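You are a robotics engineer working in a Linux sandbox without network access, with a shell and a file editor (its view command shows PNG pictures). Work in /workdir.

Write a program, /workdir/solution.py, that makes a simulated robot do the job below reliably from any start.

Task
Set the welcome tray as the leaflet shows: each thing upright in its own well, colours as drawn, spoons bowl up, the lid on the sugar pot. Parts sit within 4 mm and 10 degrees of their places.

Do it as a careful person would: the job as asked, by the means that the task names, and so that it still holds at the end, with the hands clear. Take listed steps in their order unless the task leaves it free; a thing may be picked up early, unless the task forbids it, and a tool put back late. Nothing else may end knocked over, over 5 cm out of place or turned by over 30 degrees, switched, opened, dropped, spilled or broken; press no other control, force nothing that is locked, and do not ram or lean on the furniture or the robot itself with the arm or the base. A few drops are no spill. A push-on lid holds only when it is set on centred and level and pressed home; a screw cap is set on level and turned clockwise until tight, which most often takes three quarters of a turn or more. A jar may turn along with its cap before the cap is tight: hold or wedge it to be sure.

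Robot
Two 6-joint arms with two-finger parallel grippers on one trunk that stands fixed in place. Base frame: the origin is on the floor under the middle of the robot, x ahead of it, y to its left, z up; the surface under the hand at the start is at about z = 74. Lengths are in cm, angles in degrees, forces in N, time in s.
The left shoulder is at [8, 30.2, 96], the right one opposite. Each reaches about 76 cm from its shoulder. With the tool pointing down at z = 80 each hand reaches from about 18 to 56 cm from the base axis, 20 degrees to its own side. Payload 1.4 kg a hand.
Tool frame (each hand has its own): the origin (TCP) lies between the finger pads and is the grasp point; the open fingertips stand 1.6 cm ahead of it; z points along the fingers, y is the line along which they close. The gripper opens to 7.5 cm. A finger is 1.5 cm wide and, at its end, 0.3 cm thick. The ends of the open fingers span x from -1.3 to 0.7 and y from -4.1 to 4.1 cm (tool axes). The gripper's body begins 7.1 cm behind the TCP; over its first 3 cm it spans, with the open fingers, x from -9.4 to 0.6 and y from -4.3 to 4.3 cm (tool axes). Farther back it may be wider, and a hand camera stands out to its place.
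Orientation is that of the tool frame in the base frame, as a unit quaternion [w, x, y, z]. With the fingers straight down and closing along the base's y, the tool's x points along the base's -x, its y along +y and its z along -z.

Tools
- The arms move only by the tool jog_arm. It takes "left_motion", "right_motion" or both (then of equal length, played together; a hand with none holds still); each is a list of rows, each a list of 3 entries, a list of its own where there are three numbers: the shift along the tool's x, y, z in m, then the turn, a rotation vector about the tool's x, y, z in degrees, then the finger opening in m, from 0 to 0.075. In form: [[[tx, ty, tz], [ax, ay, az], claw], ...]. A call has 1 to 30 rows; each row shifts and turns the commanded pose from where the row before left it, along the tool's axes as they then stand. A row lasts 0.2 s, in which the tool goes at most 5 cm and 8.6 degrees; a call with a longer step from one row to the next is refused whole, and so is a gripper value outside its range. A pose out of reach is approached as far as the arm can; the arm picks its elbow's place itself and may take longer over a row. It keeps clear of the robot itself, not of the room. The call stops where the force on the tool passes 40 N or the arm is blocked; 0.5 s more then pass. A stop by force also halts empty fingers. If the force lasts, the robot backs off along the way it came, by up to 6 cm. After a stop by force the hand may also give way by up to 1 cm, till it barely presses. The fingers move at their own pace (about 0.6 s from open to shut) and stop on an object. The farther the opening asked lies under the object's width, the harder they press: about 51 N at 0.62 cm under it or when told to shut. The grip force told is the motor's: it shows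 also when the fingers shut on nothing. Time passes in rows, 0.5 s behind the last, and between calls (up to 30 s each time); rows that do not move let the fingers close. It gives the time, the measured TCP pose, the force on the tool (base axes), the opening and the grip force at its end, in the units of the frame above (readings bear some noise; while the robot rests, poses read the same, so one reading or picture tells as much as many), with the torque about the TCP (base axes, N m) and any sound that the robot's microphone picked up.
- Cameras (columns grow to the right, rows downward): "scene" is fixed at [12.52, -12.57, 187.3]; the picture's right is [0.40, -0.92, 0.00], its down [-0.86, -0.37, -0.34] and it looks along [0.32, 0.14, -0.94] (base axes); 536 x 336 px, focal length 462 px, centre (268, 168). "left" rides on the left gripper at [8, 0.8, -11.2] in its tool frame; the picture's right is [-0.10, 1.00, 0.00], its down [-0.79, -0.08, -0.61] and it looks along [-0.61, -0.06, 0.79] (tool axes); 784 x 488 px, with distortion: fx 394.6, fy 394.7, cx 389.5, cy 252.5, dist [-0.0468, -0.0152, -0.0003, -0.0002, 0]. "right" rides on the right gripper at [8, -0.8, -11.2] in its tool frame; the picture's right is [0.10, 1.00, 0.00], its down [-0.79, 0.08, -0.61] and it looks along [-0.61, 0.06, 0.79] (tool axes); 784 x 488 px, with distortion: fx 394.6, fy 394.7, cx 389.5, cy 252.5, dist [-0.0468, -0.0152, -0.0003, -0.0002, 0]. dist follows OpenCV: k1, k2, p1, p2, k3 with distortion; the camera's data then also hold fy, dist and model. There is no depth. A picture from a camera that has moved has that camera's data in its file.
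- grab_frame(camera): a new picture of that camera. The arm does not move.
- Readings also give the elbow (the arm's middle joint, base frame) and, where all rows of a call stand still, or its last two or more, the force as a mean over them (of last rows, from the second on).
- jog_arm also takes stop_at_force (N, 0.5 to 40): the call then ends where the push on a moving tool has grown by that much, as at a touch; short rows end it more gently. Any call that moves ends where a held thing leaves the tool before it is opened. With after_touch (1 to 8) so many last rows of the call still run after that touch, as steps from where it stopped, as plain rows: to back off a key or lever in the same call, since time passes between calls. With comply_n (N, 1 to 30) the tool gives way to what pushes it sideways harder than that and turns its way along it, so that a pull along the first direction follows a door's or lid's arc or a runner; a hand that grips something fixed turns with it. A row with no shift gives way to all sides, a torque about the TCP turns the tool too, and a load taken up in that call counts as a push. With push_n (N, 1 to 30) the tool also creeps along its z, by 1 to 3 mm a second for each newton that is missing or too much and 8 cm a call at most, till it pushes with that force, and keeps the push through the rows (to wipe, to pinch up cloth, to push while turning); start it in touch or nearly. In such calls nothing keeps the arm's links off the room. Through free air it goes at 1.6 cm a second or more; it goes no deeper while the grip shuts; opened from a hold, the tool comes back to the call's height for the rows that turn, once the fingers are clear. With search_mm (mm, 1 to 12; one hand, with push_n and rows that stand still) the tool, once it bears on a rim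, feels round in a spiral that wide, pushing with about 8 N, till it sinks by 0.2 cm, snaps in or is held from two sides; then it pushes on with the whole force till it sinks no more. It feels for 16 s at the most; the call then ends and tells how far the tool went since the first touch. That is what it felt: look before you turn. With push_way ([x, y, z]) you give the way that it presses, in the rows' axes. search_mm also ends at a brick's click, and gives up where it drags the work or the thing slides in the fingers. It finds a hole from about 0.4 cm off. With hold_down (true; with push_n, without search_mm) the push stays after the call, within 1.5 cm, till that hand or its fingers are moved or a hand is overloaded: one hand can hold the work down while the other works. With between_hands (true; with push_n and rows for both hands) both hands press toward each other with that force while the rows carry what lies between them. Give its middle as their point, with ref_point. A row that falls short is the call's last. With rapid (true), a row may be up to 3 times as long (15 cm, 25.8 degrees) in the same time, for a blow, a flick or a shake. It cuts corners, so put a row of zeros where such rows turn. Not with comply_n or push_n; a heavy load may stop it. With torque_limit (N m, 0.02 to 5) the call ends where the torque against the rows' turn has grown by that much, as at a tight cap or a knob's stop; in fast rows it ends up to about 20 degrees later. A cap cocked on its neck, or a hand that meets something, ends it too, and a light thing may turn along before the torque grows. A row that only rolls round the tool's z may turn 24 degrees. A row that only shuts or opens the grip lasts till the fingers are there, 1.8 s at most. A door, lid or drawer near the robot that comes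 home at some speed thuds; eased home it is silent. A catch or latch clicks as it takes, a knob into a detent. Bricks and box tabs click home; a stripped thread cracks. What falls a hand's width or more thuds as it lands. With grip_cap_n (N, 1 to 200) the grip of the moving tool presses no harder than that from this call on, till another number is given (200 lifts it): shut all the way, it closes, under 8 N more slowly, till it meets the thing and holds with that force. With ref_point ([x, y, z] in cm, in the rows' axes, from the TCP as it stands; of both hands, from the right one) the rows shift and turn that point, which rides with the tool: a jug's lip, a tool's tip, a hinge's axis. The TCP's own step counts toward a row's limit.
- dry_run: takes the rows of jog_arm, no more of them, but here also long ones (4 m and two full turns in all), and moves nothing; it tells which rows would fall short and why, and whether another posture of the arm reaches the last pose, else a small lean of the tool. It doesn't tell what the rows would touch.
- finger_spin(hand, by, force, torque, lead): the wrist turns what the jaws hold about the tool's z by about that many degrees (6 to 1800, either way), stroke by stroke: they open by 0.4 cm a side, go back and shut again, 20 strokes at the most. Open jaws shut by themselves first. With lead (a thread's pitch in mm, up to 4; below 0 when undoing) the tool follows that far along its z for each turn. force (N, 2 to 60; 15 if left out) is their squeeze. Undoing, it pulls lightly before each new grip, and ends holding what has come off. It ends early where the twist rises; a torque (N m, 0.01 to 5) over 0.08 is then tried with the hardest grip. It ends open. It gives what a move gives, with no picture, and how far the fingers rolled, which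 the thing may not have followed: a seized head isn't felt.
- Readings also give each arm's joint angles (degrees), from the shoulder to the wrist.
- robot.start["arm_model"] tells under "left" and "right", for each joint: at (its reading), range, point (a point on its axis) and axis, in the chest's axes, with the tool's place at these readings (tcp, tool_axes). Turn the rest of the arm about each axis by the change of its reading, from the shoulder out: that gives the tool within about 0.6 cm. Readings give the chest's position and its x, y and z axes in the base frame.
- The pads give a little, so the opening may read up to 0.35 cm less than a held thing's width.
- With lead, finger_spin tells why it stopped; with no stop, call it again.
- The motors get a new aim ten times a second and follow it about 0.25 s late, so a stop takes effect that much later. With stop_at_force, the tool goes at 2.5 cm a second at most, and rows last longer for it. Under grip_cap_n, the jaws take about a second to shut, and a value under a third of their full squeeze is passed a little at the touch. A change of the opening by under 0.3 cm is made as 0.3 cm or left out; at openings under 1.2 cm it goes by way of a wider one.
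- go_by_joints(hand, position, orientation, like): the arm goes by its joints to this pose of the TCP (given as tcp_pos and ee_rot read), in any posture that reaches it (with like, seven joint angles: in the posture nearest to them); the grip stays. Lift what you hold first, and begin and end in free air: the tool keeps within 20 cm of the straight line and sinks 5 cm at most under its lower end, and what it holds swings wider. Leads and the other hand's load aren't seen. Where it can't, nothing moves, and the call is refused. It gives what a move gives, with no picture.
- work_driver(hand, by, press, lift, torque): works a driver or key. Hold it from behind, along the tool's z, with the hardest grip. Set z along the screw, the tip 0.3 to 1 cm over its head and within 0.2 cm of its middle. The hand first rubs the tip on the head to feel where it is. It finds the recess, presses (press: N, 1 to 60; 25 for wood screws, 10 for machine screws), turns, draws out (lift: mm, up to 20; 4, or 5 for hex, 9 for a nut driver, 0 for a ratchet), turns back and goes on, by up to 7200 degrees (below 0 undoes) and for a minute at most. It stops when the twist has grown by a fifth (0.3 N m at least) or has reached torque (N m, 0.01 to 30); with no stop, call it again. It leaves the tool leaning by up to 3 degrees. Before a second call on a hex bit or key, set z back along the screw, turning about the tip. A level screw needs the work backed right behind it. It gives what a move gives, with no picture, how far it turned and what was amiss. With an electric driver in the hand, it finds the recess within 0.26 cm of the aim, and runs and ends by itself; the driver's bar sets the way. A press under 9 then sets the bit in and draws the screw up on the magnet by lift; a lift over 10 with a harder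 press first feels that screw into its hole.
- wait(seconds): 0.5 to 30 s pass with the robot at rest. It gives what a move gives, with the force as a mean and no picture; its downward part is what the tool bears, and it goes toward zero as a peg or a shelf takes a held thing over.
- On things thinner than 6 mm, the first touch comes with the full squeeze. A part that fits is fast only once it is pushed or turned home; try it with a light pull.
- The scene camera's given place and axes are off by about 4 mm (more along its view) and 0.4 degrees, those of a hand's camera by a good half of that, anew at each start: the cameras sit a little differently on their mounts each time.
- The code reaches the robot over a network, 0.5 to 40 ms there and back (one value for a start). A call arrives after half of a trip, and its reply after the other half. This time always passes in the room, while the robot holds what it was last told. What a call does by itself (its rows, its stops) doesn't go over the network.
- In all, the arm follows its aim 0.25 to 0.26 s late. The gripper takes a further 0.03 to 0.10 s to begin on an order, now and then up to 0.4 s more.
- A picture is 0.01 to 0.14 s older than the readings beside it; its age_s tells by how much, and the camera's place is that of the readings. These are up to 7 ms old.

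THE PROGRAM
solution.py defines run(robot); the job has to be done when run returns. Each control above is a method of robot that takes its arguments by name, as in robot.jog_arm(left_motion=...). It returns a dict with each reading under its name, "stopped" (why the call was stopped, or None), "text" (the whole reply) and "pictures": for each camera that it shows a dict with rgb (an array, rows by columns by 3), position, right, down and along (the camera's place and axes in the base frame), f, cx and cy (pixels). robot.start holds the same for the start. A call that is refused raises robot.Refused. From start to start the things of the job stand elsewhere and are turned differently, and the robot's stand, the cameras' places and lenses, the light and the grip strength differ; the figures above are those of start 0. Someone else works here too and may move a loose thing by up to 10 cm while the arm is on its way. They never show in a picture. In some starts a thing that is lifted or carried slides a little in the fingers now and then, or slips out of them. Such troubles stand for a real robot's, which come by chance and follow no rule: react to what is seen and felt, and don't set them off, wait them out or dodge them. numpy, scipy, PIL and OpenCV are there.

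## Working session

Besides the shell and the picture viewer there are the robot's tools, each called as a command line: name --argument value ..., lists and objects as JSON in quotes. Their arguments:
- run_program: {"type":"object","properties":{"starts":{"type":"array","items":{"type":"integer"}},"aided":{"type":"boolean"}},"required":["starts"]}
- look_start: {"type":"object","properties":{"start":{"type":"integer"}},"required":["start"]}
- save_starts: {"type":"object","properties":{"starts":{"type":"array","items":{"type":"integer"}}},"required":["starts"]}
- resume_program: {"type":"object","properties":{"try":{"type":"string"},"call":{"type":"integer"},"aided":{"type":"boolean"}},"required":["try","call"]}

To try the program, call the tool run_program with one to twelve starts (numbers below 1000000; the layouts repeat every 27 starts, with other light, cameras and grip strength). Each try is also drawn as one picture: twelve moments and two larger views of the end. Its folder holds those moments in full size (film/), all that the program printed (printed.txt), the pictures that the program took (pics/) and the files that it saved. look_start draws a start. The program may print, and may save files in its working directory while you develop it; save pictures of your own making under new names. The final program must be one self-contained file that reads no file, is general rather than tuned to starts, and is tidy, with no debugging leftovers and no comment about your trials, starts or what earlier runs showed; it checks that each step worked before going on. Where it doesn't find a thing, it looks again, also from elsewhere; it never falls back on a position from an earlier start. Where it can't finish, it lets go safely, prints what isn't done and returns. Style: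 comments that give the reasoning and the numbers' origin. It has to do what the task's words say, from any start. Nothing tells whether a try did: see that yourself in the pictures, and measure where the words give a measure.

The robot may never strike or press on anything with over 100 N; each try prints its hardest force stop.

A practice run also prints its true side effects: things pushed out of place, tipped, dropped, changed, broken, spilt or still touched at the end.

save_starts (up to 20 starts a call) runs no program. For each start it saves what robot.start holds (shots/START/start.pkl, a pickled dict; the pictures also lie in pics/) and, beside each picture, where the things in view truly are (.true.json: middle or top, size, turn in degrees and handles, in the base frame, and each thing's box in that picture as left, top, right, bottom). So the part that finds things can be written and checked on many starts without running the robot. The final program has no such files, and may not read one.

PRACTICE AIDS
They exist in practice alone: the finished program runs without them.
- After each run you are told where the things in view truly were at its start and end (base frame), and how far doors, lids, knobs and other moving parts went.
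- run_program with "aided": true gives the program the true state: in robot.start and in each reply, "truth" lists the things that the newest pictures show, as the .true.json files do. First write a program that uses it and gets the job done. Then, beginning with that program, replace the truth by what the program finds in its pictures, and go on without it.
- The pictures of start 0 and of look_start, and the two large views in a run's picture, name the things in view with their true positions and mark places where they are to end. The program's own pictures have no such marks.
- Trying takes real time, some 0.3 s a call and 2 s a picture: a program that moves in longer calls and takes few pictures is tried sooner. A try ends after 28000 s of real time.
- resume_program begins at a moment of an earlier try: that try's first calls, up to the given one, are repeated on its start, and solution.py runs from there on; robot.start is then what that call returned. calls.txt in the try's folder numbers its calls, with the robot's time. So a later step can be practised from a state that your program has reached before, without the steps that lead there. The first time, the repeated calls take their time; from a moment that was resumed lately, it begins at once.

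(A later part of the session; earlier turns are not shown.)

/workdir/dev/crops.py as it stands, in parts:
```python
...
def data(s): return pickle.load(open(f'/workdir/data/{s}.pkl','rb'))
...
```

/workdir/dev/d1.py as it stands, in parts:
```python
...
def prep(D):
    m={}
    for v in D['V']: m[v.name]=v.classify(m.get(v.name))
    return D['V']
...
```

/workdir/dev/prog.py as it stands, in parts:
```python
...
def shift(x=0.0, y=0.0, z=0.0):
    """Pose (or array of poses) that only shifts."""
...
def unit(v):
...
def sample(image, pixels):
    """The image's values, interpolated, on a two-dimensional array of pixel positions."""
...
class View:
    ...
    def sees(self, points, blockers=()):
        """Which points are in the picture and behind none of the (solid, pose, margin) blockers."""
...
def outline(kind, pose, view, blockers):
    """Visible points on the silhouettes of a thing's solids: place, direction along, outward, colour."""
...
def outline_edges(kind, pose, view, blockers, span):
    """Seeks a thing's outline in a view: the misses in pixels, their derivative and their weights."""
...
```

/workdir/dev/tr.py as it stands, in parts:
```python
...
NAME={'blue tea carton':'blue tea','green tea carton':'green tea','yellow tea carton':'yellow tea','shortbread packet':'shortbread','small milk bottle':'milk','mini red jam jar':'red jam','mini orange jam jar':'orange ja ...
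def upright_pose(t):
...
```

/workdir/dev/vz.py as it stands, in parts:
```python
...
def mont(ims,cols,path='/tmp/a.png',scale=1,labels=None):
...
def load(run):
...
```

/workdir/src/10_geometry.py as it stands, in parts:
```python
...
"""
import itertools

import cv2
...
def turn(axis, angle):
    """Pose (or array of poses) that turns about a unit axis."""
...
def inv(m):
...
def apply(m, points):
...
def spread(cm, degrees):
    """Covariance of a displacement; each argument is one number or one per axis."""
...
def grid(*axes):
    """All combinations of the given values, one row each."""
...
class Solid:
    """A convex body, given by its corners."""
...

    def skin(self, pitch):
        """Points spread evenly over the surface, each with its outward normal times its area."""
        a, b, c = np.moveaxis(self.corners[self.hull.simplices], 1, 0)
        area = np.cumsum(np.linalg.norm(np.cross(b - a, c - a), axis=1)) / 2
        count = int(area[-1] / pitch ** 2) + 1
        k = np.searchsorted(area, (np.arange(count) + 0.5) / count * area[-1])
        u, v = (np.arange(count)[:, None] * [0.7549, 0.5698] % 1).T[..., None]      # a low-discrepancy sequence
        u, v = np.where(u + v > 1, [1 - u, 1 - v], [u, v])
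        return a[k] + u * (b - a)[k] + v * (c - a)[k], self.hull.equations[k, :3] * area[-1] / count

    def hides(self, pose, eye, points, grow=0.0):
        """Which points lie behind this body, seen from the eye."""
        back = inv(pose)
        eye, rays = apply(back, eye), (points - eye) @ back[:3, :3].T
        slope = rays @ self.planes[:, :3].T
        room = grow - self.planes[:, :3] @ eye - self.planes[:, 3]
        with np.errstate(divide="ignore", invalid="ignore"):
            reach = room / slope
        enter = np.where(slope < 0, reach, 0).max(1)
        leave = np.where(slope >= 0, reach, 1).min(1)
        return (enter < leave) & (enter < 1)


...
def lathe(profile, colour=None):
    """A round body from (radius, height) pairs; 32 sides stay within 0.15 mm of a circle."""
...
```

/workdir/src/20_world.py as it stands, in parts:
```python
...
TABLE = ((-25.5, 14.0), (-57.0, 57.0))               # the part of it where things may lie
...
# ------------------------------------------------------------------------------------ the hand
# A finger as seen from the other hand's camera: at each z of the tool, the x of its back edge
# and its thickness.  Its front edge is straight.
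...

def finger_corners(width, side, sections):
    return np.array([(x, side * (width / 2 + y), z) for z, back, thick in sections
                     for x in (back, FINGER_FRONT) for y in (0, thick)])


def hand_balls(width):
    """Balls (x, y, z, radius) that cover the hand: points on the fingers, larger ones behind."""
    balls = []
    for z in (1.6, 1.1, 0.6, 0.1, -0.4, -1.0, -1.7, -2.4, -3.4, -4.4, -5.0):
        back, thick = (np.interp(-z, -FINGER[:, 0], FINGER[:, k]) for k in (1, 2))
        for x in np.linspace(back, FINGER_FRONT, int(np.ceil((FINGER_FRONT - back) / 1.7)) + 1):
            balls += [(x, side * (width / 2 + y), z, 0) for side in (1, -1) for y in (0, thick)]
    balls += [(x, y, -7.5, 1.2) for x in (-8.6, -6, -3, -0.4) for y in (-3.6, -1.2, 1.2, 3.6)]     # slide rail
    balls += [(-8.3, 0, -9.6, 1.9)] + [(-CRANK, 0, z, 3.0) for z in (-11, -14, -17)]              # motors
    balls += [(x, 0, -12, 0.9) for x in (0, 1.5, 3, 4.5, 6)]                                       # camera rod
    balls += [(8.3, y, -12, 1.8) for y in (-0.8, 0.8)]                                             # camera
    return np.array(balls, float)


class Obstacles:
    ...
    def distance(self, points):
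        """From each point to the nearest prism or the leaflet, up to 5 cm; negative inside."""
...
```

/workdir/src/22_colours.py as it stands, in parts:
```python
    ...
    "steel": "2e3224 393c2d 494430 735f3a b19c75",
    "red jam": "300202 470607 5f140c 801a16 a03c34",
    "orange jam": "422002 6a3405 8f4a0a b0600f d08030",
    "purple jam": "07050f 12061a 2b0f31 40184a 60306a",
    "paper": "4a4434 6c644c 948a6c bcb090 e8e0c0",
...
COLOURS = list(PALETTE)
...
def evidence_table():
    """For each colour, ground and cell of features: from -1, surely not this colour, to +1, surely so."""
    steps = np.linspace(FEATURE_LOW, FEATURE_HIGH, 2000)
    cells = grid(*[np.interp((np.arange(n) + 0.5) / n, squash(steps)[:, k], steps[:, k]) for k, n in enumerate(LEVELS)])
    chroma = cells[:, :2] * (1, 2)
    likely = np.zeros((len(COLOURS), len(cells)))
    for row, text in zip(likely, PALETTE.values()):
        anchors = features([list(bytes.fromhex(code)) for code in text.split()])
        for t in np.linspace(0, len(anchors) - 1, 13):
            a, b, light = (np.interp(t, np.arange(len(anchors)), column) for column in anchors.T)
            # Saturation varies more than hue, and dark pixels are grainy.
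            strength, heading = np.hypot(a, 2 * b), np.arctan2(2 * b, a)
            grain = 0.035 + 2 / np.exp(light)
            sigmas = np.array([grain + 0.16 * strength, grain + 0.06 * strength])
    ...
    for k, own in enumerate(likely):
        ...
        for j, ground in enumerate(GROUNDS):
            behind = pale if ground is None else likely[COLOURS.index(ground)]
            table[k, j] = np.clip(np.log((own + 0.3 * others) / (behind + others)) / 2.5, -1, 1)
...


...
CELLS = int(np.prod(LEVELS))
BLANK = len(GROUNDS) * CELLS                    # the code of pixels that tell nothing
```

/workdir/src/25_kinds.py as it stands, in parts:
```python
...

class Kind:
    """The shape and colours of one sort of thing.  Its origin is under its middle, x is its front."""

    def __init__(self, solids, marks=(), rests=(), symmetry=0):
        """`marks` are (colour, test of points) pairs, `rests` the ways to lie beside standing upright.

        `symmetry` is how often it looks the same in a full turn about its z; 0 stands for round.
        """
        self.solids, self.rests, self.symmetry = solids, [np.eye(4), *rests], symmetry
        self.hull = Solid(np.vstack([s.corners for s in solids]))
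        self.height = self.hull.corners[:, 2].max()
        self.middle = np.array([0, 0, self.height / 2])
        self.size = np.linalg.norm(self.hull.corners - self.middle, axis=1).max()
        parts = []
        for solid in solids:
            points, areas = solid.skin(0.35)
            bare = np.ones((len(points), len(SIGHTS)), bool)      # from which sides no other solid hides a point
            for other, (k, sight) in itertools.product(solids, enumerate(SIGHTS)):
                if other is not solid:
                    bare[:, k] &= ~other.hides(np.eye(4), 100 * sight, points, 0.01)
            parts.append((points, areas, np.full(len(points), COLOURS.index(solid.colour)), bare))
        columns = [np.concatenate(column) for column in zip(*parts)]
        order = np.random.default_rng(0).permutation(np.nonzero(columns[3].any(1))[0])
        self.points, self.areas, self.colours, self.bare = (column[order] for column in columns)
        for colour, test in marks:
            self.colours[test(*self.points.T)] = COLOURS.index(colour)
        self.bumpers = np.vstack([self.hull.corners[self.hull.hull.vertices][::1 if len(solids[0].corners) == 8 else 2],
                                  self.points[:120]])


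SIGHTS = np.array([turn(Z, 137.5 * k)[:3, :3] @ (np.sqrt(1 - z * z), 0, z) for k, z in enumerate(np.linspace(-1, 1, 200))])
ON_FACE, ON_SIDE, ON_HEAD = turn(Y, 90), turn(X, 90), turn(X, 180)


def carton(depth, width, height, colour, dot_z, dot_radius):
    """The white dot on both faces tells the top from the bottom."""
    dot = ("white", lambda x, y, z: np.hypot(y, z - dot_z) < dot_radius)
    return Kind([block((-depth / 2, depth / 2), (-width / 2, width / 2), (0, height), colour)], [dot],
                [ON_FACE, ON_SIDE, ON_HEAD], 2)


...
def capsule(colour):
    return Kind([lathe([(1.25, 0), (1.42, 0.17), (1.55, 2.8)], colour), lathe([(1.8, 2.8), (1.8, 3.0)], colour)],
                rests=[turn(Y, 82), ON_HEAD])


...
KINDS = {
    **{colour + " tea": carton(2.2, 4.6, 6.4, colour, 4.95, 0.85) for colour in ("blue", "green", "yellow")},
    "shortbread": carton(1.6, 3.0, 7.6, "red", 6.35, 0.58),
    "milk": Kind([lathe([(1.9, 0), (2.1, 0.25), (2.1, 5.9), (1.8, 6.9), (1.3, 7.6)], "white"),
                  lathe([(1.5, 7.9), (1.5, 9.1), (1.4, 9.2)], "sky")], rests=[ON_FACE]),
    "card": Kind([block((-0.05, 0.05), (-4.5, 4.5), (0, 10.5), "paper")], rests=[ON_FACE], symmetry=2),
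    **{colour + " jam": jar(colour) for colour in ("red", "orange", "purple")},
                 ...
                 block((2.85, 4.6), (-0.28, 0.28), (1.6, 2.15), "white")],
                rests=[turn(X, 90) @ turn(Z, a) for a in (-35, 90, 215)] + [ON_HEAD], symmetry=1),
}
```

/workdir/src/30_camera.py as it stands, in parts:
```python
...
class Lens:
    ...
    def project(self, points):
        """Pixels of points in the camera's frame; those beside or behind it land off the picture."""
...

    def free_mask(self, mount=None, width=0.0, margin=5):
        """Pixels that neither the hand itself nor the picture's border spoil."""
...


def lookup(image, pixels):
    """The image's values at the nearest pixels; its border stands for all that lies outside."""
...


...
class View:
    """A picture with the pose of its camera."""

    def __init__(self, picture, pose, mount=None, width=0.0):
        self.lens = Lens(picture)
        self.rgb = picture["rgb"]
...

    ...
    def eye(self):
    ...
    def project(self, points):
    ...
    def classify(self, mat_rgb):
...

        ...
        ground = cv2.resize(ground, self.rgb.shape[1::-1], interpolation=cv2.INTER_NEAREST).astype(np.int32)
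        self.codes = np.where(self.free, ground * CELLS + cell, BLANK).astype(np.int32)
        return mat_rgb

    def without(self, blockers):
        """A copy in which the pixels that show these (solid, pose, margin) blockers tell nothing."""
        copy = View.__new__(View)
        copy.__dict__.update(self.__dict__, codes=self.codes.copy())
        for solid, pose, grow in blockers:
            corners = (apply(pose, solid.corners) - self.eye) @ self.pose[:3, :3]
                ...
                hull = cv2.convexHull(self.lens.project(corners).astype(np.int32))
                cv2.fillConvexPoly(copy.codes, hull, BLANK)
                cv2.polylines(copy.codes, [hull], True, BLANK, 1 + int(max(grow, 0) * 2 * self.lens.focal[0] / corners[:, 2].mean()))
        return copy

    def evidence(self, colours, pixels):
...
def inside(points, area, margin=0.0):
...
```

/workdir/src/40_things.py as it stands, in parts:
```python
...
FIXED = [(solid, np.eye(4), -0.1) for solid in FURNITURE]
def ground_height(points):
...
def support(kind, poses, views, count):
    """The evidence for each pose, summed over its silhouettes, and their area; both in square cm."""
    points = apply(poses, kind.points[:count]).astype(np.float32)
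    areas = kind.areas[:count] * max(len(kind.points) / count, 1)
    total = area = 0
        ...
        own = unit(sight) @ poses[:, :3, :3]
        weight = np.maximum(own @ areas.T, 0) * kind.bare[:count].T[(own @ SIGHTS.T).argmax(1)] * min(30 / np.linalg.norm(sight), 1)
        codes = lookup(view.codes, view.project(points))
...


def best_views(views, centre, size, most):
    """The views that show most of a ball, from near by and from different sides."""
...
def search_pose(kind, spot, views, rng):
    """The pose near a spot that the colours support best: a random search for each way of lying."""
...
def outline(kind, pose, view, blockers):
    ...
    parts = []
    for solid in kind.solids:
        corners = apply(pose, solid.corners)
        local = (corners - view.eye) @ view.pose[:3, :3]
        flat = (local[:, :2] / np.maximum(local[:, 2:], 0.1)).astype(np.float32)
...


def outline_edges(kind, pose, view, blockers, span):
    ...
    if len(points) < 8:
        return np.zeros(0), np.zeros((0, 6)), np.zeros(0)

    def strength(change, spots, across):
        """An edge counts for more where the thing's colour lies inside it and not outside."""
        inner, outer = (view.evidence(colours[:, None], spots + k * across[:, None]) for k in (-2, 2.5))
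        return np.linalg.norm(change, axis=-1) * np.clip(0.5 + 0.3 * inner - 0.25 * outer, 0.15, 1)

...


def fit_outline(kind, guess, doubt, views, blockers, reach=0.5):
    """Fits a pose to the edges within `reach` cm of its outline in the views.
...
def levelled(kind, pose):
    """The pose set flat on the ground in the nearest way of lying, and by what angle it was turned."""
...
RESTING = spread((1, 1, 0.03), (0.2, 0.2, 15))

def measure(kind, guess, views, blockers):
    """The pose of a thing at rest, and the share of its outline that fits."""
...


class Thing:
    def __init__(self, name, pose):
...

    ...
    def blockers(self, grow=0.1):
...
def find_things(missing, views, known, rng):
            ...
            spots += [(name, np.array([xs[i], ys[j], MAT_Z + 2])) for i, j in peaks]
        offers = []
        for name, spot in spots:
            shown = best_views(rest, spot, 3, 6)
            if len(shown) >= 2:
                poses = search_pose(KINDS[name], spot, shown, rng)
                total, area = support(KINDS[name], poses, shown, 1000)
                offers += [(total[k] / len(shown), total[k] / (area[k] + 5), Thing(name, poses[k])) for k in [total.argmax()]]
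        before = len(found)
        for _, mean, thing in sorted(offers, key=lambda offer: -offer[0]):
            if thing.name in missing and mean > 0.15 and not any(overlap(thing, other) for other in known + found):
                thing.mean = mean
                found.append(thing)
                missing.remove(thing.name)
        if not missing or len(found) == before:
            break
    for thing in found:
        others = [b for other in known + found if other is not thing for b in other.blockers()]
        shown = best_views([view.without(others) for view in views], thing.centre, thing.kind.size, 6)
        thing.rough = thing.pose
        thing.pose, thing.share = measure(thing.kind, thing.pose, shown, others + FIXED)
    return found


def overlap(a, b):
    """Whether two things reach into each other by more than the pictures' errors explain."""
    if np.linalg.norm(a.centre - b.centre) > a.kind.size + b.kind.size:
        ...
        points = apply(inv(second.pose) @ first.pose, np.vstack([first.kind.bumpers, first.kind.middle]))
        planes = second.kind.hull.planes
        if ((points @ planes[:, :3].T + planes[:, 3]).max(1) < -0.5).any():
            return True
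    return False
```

```bash
cd /workdir; python - <<'EOF'
import re
def sub(p,a,b,cnt=1):
    s=open(p).read(); assert a in s,(p,a[:50]); open(p,'w').write(s.replace(a,b))
def cut(p,a,b,new):
    s=open(p).read(); i=s.index(a); j=s.index(b,i) if b else len(s); open(p,'w').write(s[:i]+new+s[j:])
g='src/10_geometry.py'
cut(g,'    def skin(self','    def hides(','''    def depth(self, points):
        """How far points lie inside; outside, it is no less than minus their distance."""
        return -(points @ self.planes[:, :3].T + self.planes[:, 3]).max(-1)

''')
w='src/20_world.py'
cut(w,'# A finger as seen','def finger_corners','''# A finger as the cameras show it: at each z of the tool, the x of its back edge and its
# thickness.  Its front edge is straight.

FINGER = np.array([(1.6, -0.4, 0.3), (0.0, -1.75, 0.5), (-1.45, -2.7, 0.7), (-3.2, -3.8, 1.45), (-4.4, -6.3, 2.1),
                   (-5.0, -9.6, 2.4), (-6.5, -9.6, 2.7)])
FINGER_FRONT = 0.7
FULLY_OPEN = 7.5
# Its silhouette in its own hand's camera: x, distance from the pad's face, z.
FINGER_OUTLINE = np.array([(-3.76, 0, -3.2), (-1.72, 0, 0.02), (-0.46, 0, 1.4), (0.6, 0, 1.42), (0.6, 0.28, 1.42),
                           (0.75, 0.66, -1.45), (0.75, 1.56, -3.6)])


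''')
sub(w,'(1.6, 1.1, 0.6, 0.1, -0.4, -1.0, -1.7, -2.4, -3.4, -4.4, -5.0)','(1.6, 0.8, 0.0, -0.7, -1.45, -2.3, -3.2, -4.4, -5.0)')
k='src/25_kinds.py'
cut(k,'class Kind:','SIGHTS = np','''class Kind:
    """The shape and colours of one sort of thing.  Its origin is under its middle, x is its front."""

    def __init__(self, solids, marks=(), rests=(), symmetry=0, rims=()):
        """`marks` are (colour, test of points) pairs, `rests` the ways to lie beside standing upright.

        `symmetry` is how often it looks the same in a full turn about its z; 0 stands for round.
        `rims` are the radii of circles that show on its top.
        """
        self.solids, self.rests, self.symmetry = solids, [np.eye(4), *rests], symmetry
        self.hull = Solid(np.vstack([s.corners for s in solids]))
        self.height = self.hull.corners[:, 2].max()
        self.middle = np.array([0, 0, self.height / 2])
        self.size = np.linalg.norm(self.hull.corners - self.middle, axis=1).max()
        self.outlined = solids + [lathe([(r, self.height + 0.03), (r, self.height + 0.04)], solids[0].colour) for r in rims]

        # Points on the surface, from a sequence that spreads any number of the first ones evenly.
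        faces = np.vstack([s.corners[s.hull.simplices] for s in solids])
        owner = np.concatenate([np.full(len(s.hull.simplices), k) for k, s in enumerate(solids)])
        normals = np.vstack([s.hull.equations[:, :3] for s in solids])
        order = np.lexsort((np.arctan2(normals[:, 1], normals[:, 0]).round(2), normals[:, 2].round(1), owner))
        faces, owner, normals = faces[order], owner[order], normals[order]
        sides = faces[:, 1:] - faces[:, :1]
        area = np.cumsum(np.linalg.norm(np.cross(sides[:, 0], sides[:, 1]), axis=1)) / 2
        draws = (0.5 + np.arange(SKIN)[:, None] * np.array([0.618034, 0.414214, 0.732051])) % 1
        k, uv = np.searchsorted(area, draws[:, 0] * area[-1]), draws[:, 1:]
        uv = np.where(uv.sum(1, keepdims=True) > 1, 1 - uv, uv)
        self.points = faces[k, 0] + (uv[..., None] * sides[k]).sum(1)
        self.areas = normals[k] * area[-1] / SKIN
        self.colours = np.array([COLOURS.index(s.colour) for s in solids])[owner[k]]
        for colour, test in marks:
            self.colours[test(*self.points.T)] = COLOURS.index(colour)
        self.bare = np.ones((len(SIGHTS), SKIN), bool)        # from which sides no other solid hides a point
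        for (j, solid), (row, sight) in itertools.product(enumerate(solids * (len(solids) > 1)), zip(self.bare, SIGHTS)):
            row[owner[k] != j] &= ~solid.hides(np.eye(4), 100 * sight, self.points[owner[k] != j], 0.01)
        corners = self.hull.corners[self.hull.hull.vertices]
        self.bumpers = np.vstack([corners[::1 if len(corners) < 30 else 2], self.points[:120]])


SKIN = 1200
''')
sub(k,'[ON_FACE]),\n    "lid"','[ON_FACE], rims=(2.2,)),\n    "lid"')
sub(k,'+ [ON_HEAD], symmetry=1)','+ [ON_HEAD], symmetry=1, rims=(2.55,))')
sub(k,'rests=[turn(Y, 82), ON_HEAD]','rests=[turn(Y, 84), ON_HEAD]')
c='src/22_colours.py'
sub(c,'"300202 470607 5f140c 801a16 a03c34"','"300202 470607 5f140c 801a16 a03c34 b0a8a0"')
sub(c,'"422002 6a3405 8f4a0a b0600f d08030"','"422002 6a3405 8f4a0a b0600f d08030 b0a8a0"')
sub(c,'"07050f 12061a 2b0f31 40184a 60306a"','"0e040a 1c0614 2b0f28 40183a 60305a b0a8a8"')
sub(c,'behind = pale if ground is None else','behind = pale + 0.4 * own if ground is None else')
m='src/30_camera.py'
cut(m,'    def free_mask(','def lookup(','''    def free_mask(self, mount=None, width=None, margin=4):
        """Pixels clear of the picture's border, of the hand's body and, given their opening, of the fingers."""
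        free = np.zeros(self.shape, np.uint8)
        free[1:-1, 1:-1] = 1
        if mount is not None:
            back = inv(mount)
            for corners in finger_pieces(width) if width is not None else ():
                cv2.fillConvexPoly(free, cv2.convexHull(self.project(apply(back, corners)).astype(np.int32)), 0)
            free[int(self.project(apply(back, np.array([FINGER_FRONT, 0, -5.0])))[1]):] = 0
        return cv2.erode(free, np.ones((2 * margin + 1,) * 2, np.uint8)) > 0


''')
cut(w,'def finger_corners','def hand_balls','''def finger_pieces(width):
    """The corners of convex pieces that make up both fingers."""
    return [np.array([(x, side * (width / 2 + y), z) for z, back, thick in FINGER[k:k + 2]
                      for x in (back, FINGER_FRONT) for y in (0, thick)])
            for side in (1, -1) for k in range(len(FINGER) - 1)]


''')
sub(m,'mount=None, width=0.0):\n        self.lens','mount=None, width=None):\n        self.lens')
sub(m,'self.codes = np.where(self.free, ground * CELLS + cell, BLANK).astype(np.int32)','self.codes = (ground * CELLS + cell).astype(np.int32)')
sub(m,'''        """A copy in which the pixels that show these (solid, pose, margin) blockers tell nothing."""
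        copy = View.__new__(View)
        copy.__dict__.update(self.__dict__, codes=self.codes.copy())
''','''        """A copy in which the pixels that show the hand or these (solid, pose, margin) blockers tell nothing."""
        masked = copy.copy(self)
        masked.codes = np.where(self.free, self.codes, np.int32(BLANK))
''')
sub(m,'cv2.fillConvexPoly(copy.codes','cv2.fillConvexPoly(masked.codes');sub(m,'cv2.polylines(copy.codes','cv2.polylines(masked.codes');sub(m,'        return copy\n','        return masked\n')
sub(g,'import itertools\n','import copy\nimport itertools\n')
t='src/40_things.py'
sub(t,'max(len(kind.points) / count, 1)','(SKIN / count)')
sub(t,'kind.bare[:count].T[(own @ SIGHTS.T).argmax(1)]','kind.bare[(own @ SIGHTS.T).argmax(1), :count]')
sub(t,'''    for solid in kind.solids:
        corners = apply(pose, solid.corners)
        local''','''    for solid in kind.outlined:
        corners = apply(pose, solid.corners)
        local''')
cut(t,'def measure(','class Thing:','''def astride(kind, pose):
    """Whether the thing stands so near a step in the ground that it may lean."""
    points = apply(pose, kind.bumpers)
    return np.ptp([ground_height(points + d) for d in grid((-0.4, 0.4), (-0.4, 0.4), [0])]) > 0


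def measure(kind, guess, views, blockers, reach=0.5):
    """The pose of a thing at rest, and the share of its outline that fits."""
    pose, _, share = fit_outline(kind, guess, spread(0.6, 10), views, blockers, reach)
    flat, angle = levelled(kind, pose)
    leans = astride(kind, pose)
    if angle < (8 if leans else 25):
        flat, _, flat_share = fit_outline(kind, flat, RESTING, views, blockers, 0.3)
        if angle < 3 or flat_share > share - (0.04 if leans else 0.15):
            return flat, flat_share
    return pose, share


def best_heading(kind, pose, views):
    """The pose turned about its own axis to where the colours put its handle."""
    poses = pose @ turn(Z, np.arange(0, 360, 4))
    scores = support(kind, poses, views, SKIN)[0]
    return poses[sum(np.roll(scores, k) for k in (-1, 0, 0, 1)).argmax()]


def identify(name, spot, views, blockers, rng):
    """The likeliest pose of a named thing near a spot, as a Thing with its merits; None if it isn't there."""
    kind = KINDS[name]
    poses = search_pose(kind, spot, views, rng)
    total, area = support(kind, poses, views, SKIN)
    best = None
    for k in np.nonzero((total > 0.8 * total.max()) & (total > 0.15 * (area + 5)))[0]:
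        pose, share = measure(kind, poses[k], views, blockers)
        if kind.symmetry == 1:
            pose, share = measure(kind, best_heading(kind, pose, views), views, blockers, 0.3)
        thing = Thing(name, pose)
        (fitting,), (shown,) = support(kind, pose[None], views, SKIN)
        thing.colour, thing.share = fitting / (shown + 5), share
        # Things stand far more often than they lie, and lie far more often than they stand on their heads.
        thing.merit = fitting / len(views) * (0.5 + share) * np.interp(pose[2, 2], (-1, 0, 0.8), (0.75, 0.92, 1))
        if inside(thing.centre, TABLE) and thing.colour > 0.12 and share > 0.25 and (not best or thing.merit > best.merit):
            best = thing
    return best


''')
cut(t,'        offers = []','def overlap(','''        offers = []
        for name, spot in spots:
            shown = best_views(rest, spot, 3, 6)
            offers.append(identify(name, spot, shown, others + FIXED, rng) if len(shown) >= 2 else None)
        # Of the offers for one place the one that explains most wins; of the places, the clearest.
        winners = []
        for thing in sorted(filter(None, offers), key=lambda t: -t.merit):
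            if not any(overlap(thing, other) for other in known + found + winners):
                winners.append(thing)
        before = len(found)
        for thing in sorted(winners, key=lambda t: -t.colour * t.share):
            if thing.name in missing:
                found.append(thing)
                missing.remove(thing.name)
        if not missing or len(found) == before:
            break
    for thing in found:
        others = [b for other in known + found if other is not thing for b in other.blockers()]
        shown = best_views([view.without(others) for view in views], thing.centre, thing.kind.size, 6)
        if shown:
            thing.pose, thing.share = measure(thing.kind, thing.pose, shown, others + FIXED)
    return found


''')
cut(t,'        planes = second.kind.hull.planes','            return True','''        if (second.kind.hull.depth(points) > 0.5).any():
''')
sub(t,'''        return np.zeros(0), np.zeros((0, 6)), np.zeros(0)''','''        return np.zeros(0), np.zeros((0, 6)), np.zeros(0)''')
sub(t,'''        inner, outer = (view.evidence(colours[:, None], spots + k * across[:, None]) for k in (-2, 2.5))''','''        inner, outer = (view.evidence(colours[:, None], spots + k * across[:, None]) for k in (-2, 2.5))''')
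sub('dev/d1.py','f.mean','f.colour')
sub('dev/d1.py',"    for v in D['V']: m[v.name]","    for v in D['V']: v.free=v.lens.free_mask(v.mount,7.5,8); m[v.name]")
EOF
cd dev; python build.py; export OMP_NUM_THREADS=1; (python d1.py 0 1 3 4 6 7 9 > /tmp/o1 & python d1.py 12 13 15 16 17 19 >/tmp/o2; wait); cat /tmp/o1 /tmp/o2 | cut -c1-700
```

```text
0 17 1+25s green tea e[-0.84  0.26  0.01] tilt 0/0 yaw 10 m0.47 s0.60 | yellow tea e[-0.88  0.31 -0.  ] tilt 0/0 yaw -4 m0.60 s0.59 | shortbread e[-0.93  0.29  0.  ] tilt 0/0 yaw 4 m0.76 s0.59 | shortbread e[-0.88  0.21  0.01] tilt 0/0 yaw 1 m0.76 s0.65 | red jam e[-0.89  0.27  0.  ] tilt 0/0 yaw 0 m0.69 s0.62 | purple jam e[-0.59  0.28  0.  ] tilt 0/0 yaw 0 m0.45 s0.46 | gold capsule e[-0.9   0.22  0.01] tilt 0/0 yaw 0 m0.81 s0.68 | teal capsule e[-1.07  0.19  0.  ] tilt 0/0 yaw 0 m0.67 s0.58 | gold capsule e[-0.89  0.31  0.01] tilt 0/0 yaw 0 m0.70 s0.56 | teal capsule e[-0.8   0.28  0.06] tilt 5/0 yaw 0 m0.73 s0.79 | cup e[-0.56  2.36  0.  ] tilt 0/0 yaw 171 m0.43 s0.60 | cup e[-0.32  0.21
1 17 1+24s [lid [  4.5 -39.4  76.5] t0 m0.52 s0.85] | [pot [-18.9 -11.6  77.2] t0 m0.33 s0.77]
3 17 1+22s green tea e[-0.94 -0.67  0.9 ] tilt 0/90 yaw 0 m0.43 s0.38 | cup e[0.7  1.17 0.03] tilt 0/0 yaw -84 m0.55 s0.65 | [lid [ -3.4 -42.5  76.7] t3 m0.63 s0.71] | [pot [  4.2 -38.7  77.2] t0 m0.31 s0.66]
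4 17 1+19s gold capsule e[-0.68  0.12 -0.1 ] tilt 180/84 yaw 0 m0.52 s0.54 | cup e[-0.1   1.53  0.43] tilt 21/22 yaw -76 m0.65 s0.70 | cup e[ 0.16 -1.23  0.01] tilt 0/0 yaw 110 m0.50 s0.70 | [pot [-21.7  -5.2  77. ] t23 m0.56 s0.74] | [lid [  0.2 -28.9  76.6] t0 m0.59 s0.84]
6 17 1+24s shortbread e[-0.02  0.51 -0.34] tilt 4/0 yaw 1 m0.75 s0.63 | gold capsule e[-0.51  0.48  0.15] tilt 84/88 yaw 0 m0.56 s0.49 | cup e[-0.98  2.32  0.03] tilt 0/0 yaw -178 m0.49 s0.71 | [lid [  1.2 -33.3  76.6] t0 m0.61 s0.78] | [pot [ -9.9 -24.2  77.2] t0 m0.24 s0.72]
7 17 1+25s blue tea e[-0.79  0.55  0.01] tilt 0/0 yaw 4 m0.56 s0.58 | shortbread e[-0.76  0.06 -0.  ] tilt 0/0 yaw -2 m0.69 s0.67 | shortbread e[-0.83  0.22 -0.02] tilt 90/90 yaw 0 m0.76 s0.85 | teal capsule e[-0.66  0.45 -0.  ] tilt 180/88 yaw 0 m0.32 s0.52 | gold capsule e[-0.87  0.19  0.05] tilt 84/84 yaw 0 m0.74 s0.71 | [pot [-10.2 -38.6  77.2] t0 m0.35 s0.74] | [lid [-17.  -17.1  76.6] t0 m0.27 s0.82]
9 16 1+24s cup e[-1.81  1.69  0.03] tilt 0/0 yaw -154 m0.56 s0.68 | cup e[-0.98  0.32 -0.  ] tilt 0/0 yaw 27 m0.55 s0.58 | [lid [ -4.  -25.1  76.6] t0 m0.61 s0.82]
[-0.33  0.29 -0.    0.04  0.    0.69  0.7 ] [0.09 0.05 0.02 0.03 0.   0.14 0.08]
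12 17 1+25s purple jam e[-0.49  0.68 -0.01] tilt 90/90 yaw 0 m0.17 s0.48 | cup e[-0.68 -0.46  0.64] tilt 49/21 yaw -82 m0.45 s0.39 | cup e[-0.51  0.15 -0.14] tilt 19/21 yaw -11 m0.64 s0.69
13 17 1+21s gold capsule e[-0.07  0.09  0.16] tilt 84/89 yaw 0 m0.58 s0.64 | cup e[-0.16  2.35  0.02] tilt 0/0 yaw -174 m0.46 s0.56 | [lid [ -0.8 -37.2  76.6] t0 m0.28 s0.93] | [pot [-15.6 -39.5  77.2] t0 m0.32 s0.63]
15 17 1+21s green tea e[ 0.02  0.98 -0.01] tilt 90/90 yaw 0 m0.42 s0.44 | milk e[-0.34  0.32 -0.01] tilt 0/0 yaw 0 m0.18 s0.66 | gold capsule e[-9.24 10.33 -0.02] tilt 4/0 yaw 0 m0.51 s0.57 | cup e[-0.57  0.58  0.08] tilt 21/22 yaw -22 m0.30 s0.74 | [lid [ -0.5 -44.   76. ] t25 m0.67 s0.61] | [gold capsule [  6.5 -35.3  78.6] t84 m0.50 s0.52] | [pot [ -6.5 -23.6  77.2] t0 m0.37 s0.72]
16 17 1+24s [pot [  0.5 -34.3  77.2] t0 m0.46 s0.72] | [lid [-21.1 -13.9  76.5] t20 m0.48 s0.45]
17 16 1+25s MISSING red jam | cup e[-0.02 -0.13  0.28] tilt 21/22 yaw -38 m0.56 s0.67 | [lid [  1.  -37.9  76.6] t0 m0.48 s0.84] | [pot [ -9.4 -37.5  77.2] t0 m0.21 s0.71]
19 16 1+23s shortbread e[-29.26  -6.34   0.01] tilt 0/0 yaw -1 m0.82 s0.87 | cup e[-0.48  0.66  0.36] tilt 28/22 yaw 9 m0.55 s0.45 | [lid [-18.7 -24.3  76.6] t0 m0.65 s0.78]
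[-0.33  0.31 -0.    0.04  0.    0.64  0.71] [0.08 0.05 0.02 0.03 0.   0.16 0.09]
```

```bash
cd /workdir/dev; export OMP_NUM_THREADS=1; cat > e2.py <<'EOF'
from d1 import *
def show(D,th,views,r=None,n=220):
    out=[]
    for v in views:
        u=v.project(th.centre);R=(r or th.kind.size*1.15)*v.lens.focal[0]/((th.centre-v.eye)@v.pose[:3,2]);k=n/2/R
        im=cv2.warpAffine(v.rgb,np.array([[k,0,n/2-k*u[0]],[0,k,n/2-k*u[1]]]),(n,n),flags=cv2.INTER_CUBIC)
        for p in (v.project(outline(th.kind,th.pose,v,[])[0])-u)*k+n/2: cv2.circle(im,tuple(int(round(x)) for x in p),1,(255,0,255),-1)
        out.append(im)
    return out
if __name__=='__main__':
    ims=[]
    for s,name,j in((0,'cup',0),(13,'cup',1),(6,'cup',0),(3,'cup',0)):
        D=data(s);V=prep(D);t=[t for t in D['T'] if NAME[t['name']]==name][j]
        th=Thing(name,shift(-.3,.28)@upright_pose(t)@shift(-1.05));vs=best_views([v.without([]) for v in V],th.centre,3,6)
        th.pose=measure(th.kind,th.pose,vs,FIXED)[0]
        print(support(th.kind,th.pose@turn(Z,np.arange(0,360,15)),vs,SKIN)[0].round(0))
        ims+=(show(D,th,vs)+[np.zeros((220,220,3),np.uint8)]*6)[:6]
    vz.mont(ims,6)
EOF
python e2.py
```

```text
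[69. 65. 62. 60. 60. 59. 57. 60. 63. 66. 66. 71. 71. 67. 65. 60. 58. 56. 56. 57. 60. 62. 64. 64.]
[78. 74. 70. 70. 69. 68. 67. 67. 70. 72. 78. 79. 80. 80. 74. 71. 69. 66. 68. 69. 71. 72. 76. 75.]
[74. 71. 69. 67. 68. 67. 67. 68. 67. 68. 70. 70. 73. 71. 70. 69. 68. 68. 69. 68. 67. 65. 64. 67.]
[91. 87. 86. 88. 90. 91. 88. 86. 82. 82. 81. 82. 84. 85. 86. 90. 92. 91. 92. 92. 90. 90. 89. 89.]
```

View /tmp/a.png

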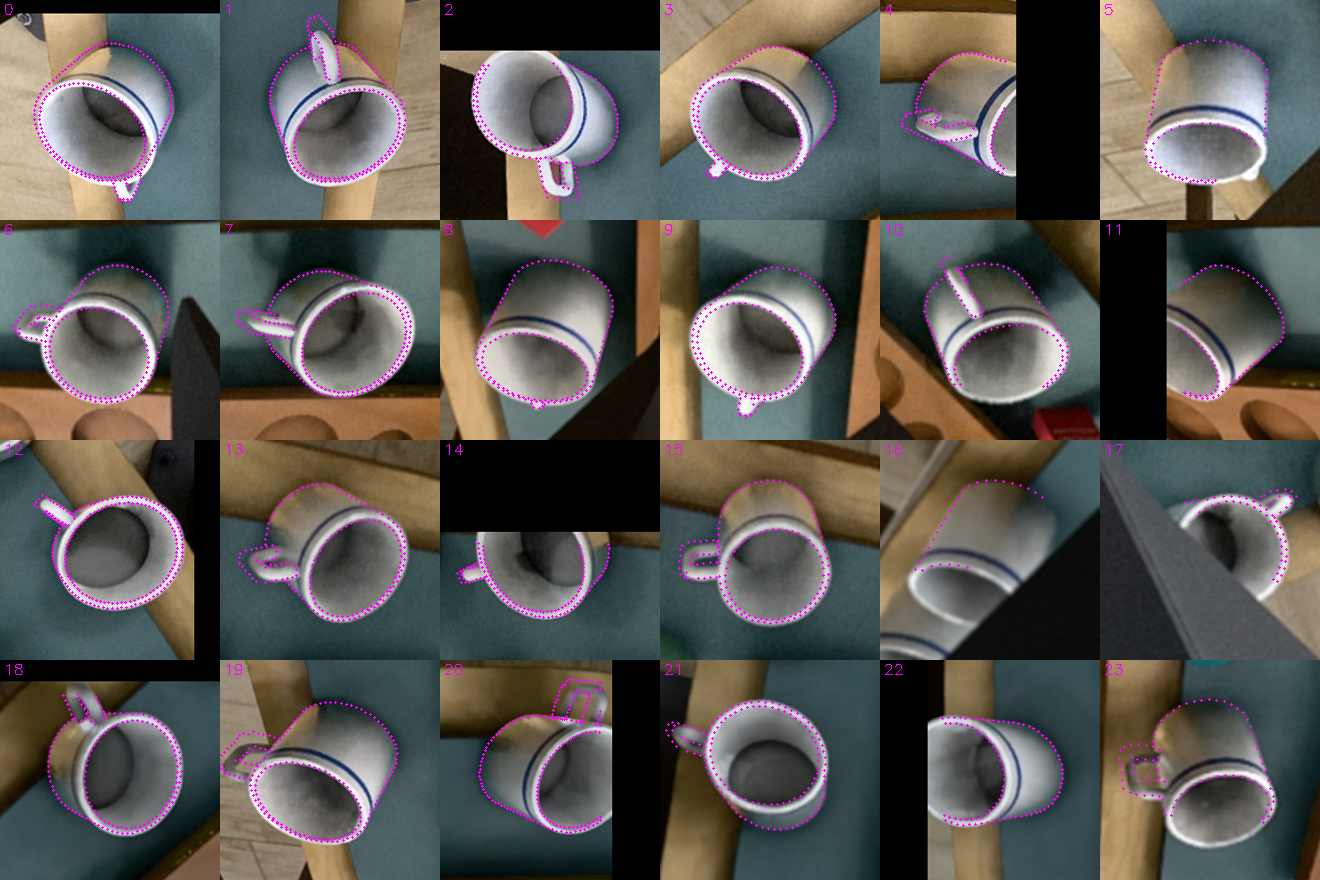

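```bash
cd /workdir/dev; export OMP_NUM_THREADS=1; cat > s1.py <<'EOF'
from e2 import *
acc={'cup':[],'spoon':[]};res={}
for s in S:
    D=data(s);V=prep(D);F=[Thing(n,p) for n,p,c,sh in pickle.load(open(f'/workdir/data/f{s}.pkl','rb')) if sh>.6 and p[2,2]>.999]
    for t in D['T']:
        n=NAME[t['name']]
        if n in acc and t['tilt']<3:
            th=Thing(n,shift(-.3,.28)@upright_pose(t)@shift(-1.05*(n=='cup')))
            for v in V:
                d=(v.eye-th.centre)@th.pose[:3,:3];k=1 if n=='cup' else 0
                if np.linalg.norm(d)<36 and abs(unit(d)[k])>.5 and v.sees(apply(th.pose,th.kind.bumpers)).all():
                    p,_,sh=fit_outline(th.kind,th.pose,spread((.3,.3,.1),.5),[v],FIXED,.3)
                    a,z=np.meshgrid(np.arange(-1.5,6,.02) if n=='cup' else np.arange(-2,2,.02),np.arange(7 if n=='cup' else 11.5,0,-.02))
                    P=np.dstack([a,0*a,z] if n=='cup' else [0*a,a,z])
                    if sh>.5: acc[n].append(sample(v.rgb,v.project(apply(p,P.reshape(-1,3)).reshape(P.shape))))
    for th in F:
        ob=[b for o in F if o is not th for b in o.blockers(.2)]+FIXED
        for v in V:
            if np.linalg.norm(v.eye-th.centre)<30 and v.sees(apply(th.pose,th.kind.bumpers),ob).mean()>.9:
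                p,_,sh=fit_outline(th.kind,th.pose,spread(.15,.3),[v],ob,.3)
                pt,al,ou,co=outline(th.kind,p,v,ob);m,sl,w=outline_edges(th.kind,p,v,ob,4)
                r=-m/(sl[:,:3]*ou).sum(1);q=apply(inv(p),pt);oz=ou@p[:3,2]
                for a,b,c,ww in zip(q,oz,r,w):
                    if ww>.15: res.setdefault(th.name.split()[-1],{}).setdefault((round(a[2]*2)/2,'^' if b>.3 else 'v' if b<-.3 else '|',round(np.hypot(*a[:2]),1) if th.kind.symmetry!=2 else 0),[]).append(c)
for n,d in res.items(): print(n,' '.join(f'z{z}{o}r{r}:{np.median(x)*10:+.1f}' for (z,o,r),x in sorted(d.items()) if len(x)>.012*sum(map(len,d.values()))))
ims=[]
for n,a in acc.items():
    print(n,len(a));im=np.mean(a,0);im=(255*(im/im.max())).astype(np.uint8);im[::50,::3]=(255,0,0);im[::3,(25 if n=='cup' else 0)::50]=(255,0,0);ims.append(im)
vz.mont(ims,2)
EOF
python s1.py
```

```text
shortbread z0.0vr0:-0.3 z0.0|r0:-0.2 z0.5|r0:-0.3 z1.0|r0:-0.2 z1.5|r0:-0.2 z2.0|r0:-0.2 z2.5|r0:-0.2 z3.0|r0:-0.3 z3.5|r0:-0.3 z4.0|r0:-0.3 z4.5|r0:-0.1 z5.0|r0:-0.4 z5.5|r0:-0.4 z6.0|r0:-0.4 z6.5|r0:-0.5 z7.0|r0:-0.4 z7.5^r0:-0.1 z7.5|r0:-0.2
lid z0.5vr2.6:-0.3 z0.5|r2.6:-0.1 z1.0^r2.6:-0.2 z1.0|r2.6:+0.0 z1.5|r0.6:+0.1 z2.0|r0.6:-0.8 z2.5^r0.6:+0.1 z2.5|r0.6:-0.8 z2.5|r0.7:+0.6
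jam z0.0vr2.0:-0.1 z0.0|r2.0:-0.4 z0.5|r2.0:-0.4 z1.0|r2.0:-0.7 z1.5|r2.0:-0.3 z3.5vr2.0:+0.5 z3.5|r2.0:+0.0 z4.0|r2.0:-0.4 z4.5^r2.0:-0.4 z4.5|r2.0:-0.2
milk z0.0vr2.1:-0.1 z0.0|r2.1:+0.0 z0.5|r2.1:+0.0 z1.0|r2.1:+0.2 z1.5|r2.1:+0.2 z2.0|r2.1:+0.3 z2.5|r2.1:+0.4 z3.0|r2.1:+0.4 z3.5|r2.1:+0.3 z4.0|r2.1:+0.3 z4.5|r2.1:+0.3 z5.0|r2.1:+0.2 z5.5|r2.1:+0.1 z6.0|r2.1:+0.2 z8.0vr1.5:-1.8 z8.0|r1.5:-1.3 z8.5|r1.5:-0.6 z9.0^r1.5:-0.3 z9.0|r1.5:-0.7
capsule z0.0vr1.4:+0.1 z0.0|r1.4:+0.2 z0.5|r1.4:+0.2 z3.0^r1.8:+0.0 z3.0vr1.8:-1.1 z3.0|r1.8:-0.2
tea z0.0vr0:-0.3 z0.0|r0:-0.1 z0.5|r0:-0.3 z1.0|r0:-0.2 z1.5|r0:-0.1 z2.0|r0:-0.0 z2.5|r0:-0.1 z3.0|r0:-0.2 z3.5|r0:+0.0 z4.0|r0:-0.2 z4.5|r0:-0.2 z5.0|r0:-0.0 z5.5|r0:-0.1 z6.0|r0:-0.1 z6.5^r0:-0.1 z6.5|r0:-0.1
cup z0.0|r2.8:+2.4 z5.0|r4.6:+0.1 z5.5|r2.8:-0.3 z6.0|r2.5:+1.3
cup 2
spoon 3
```

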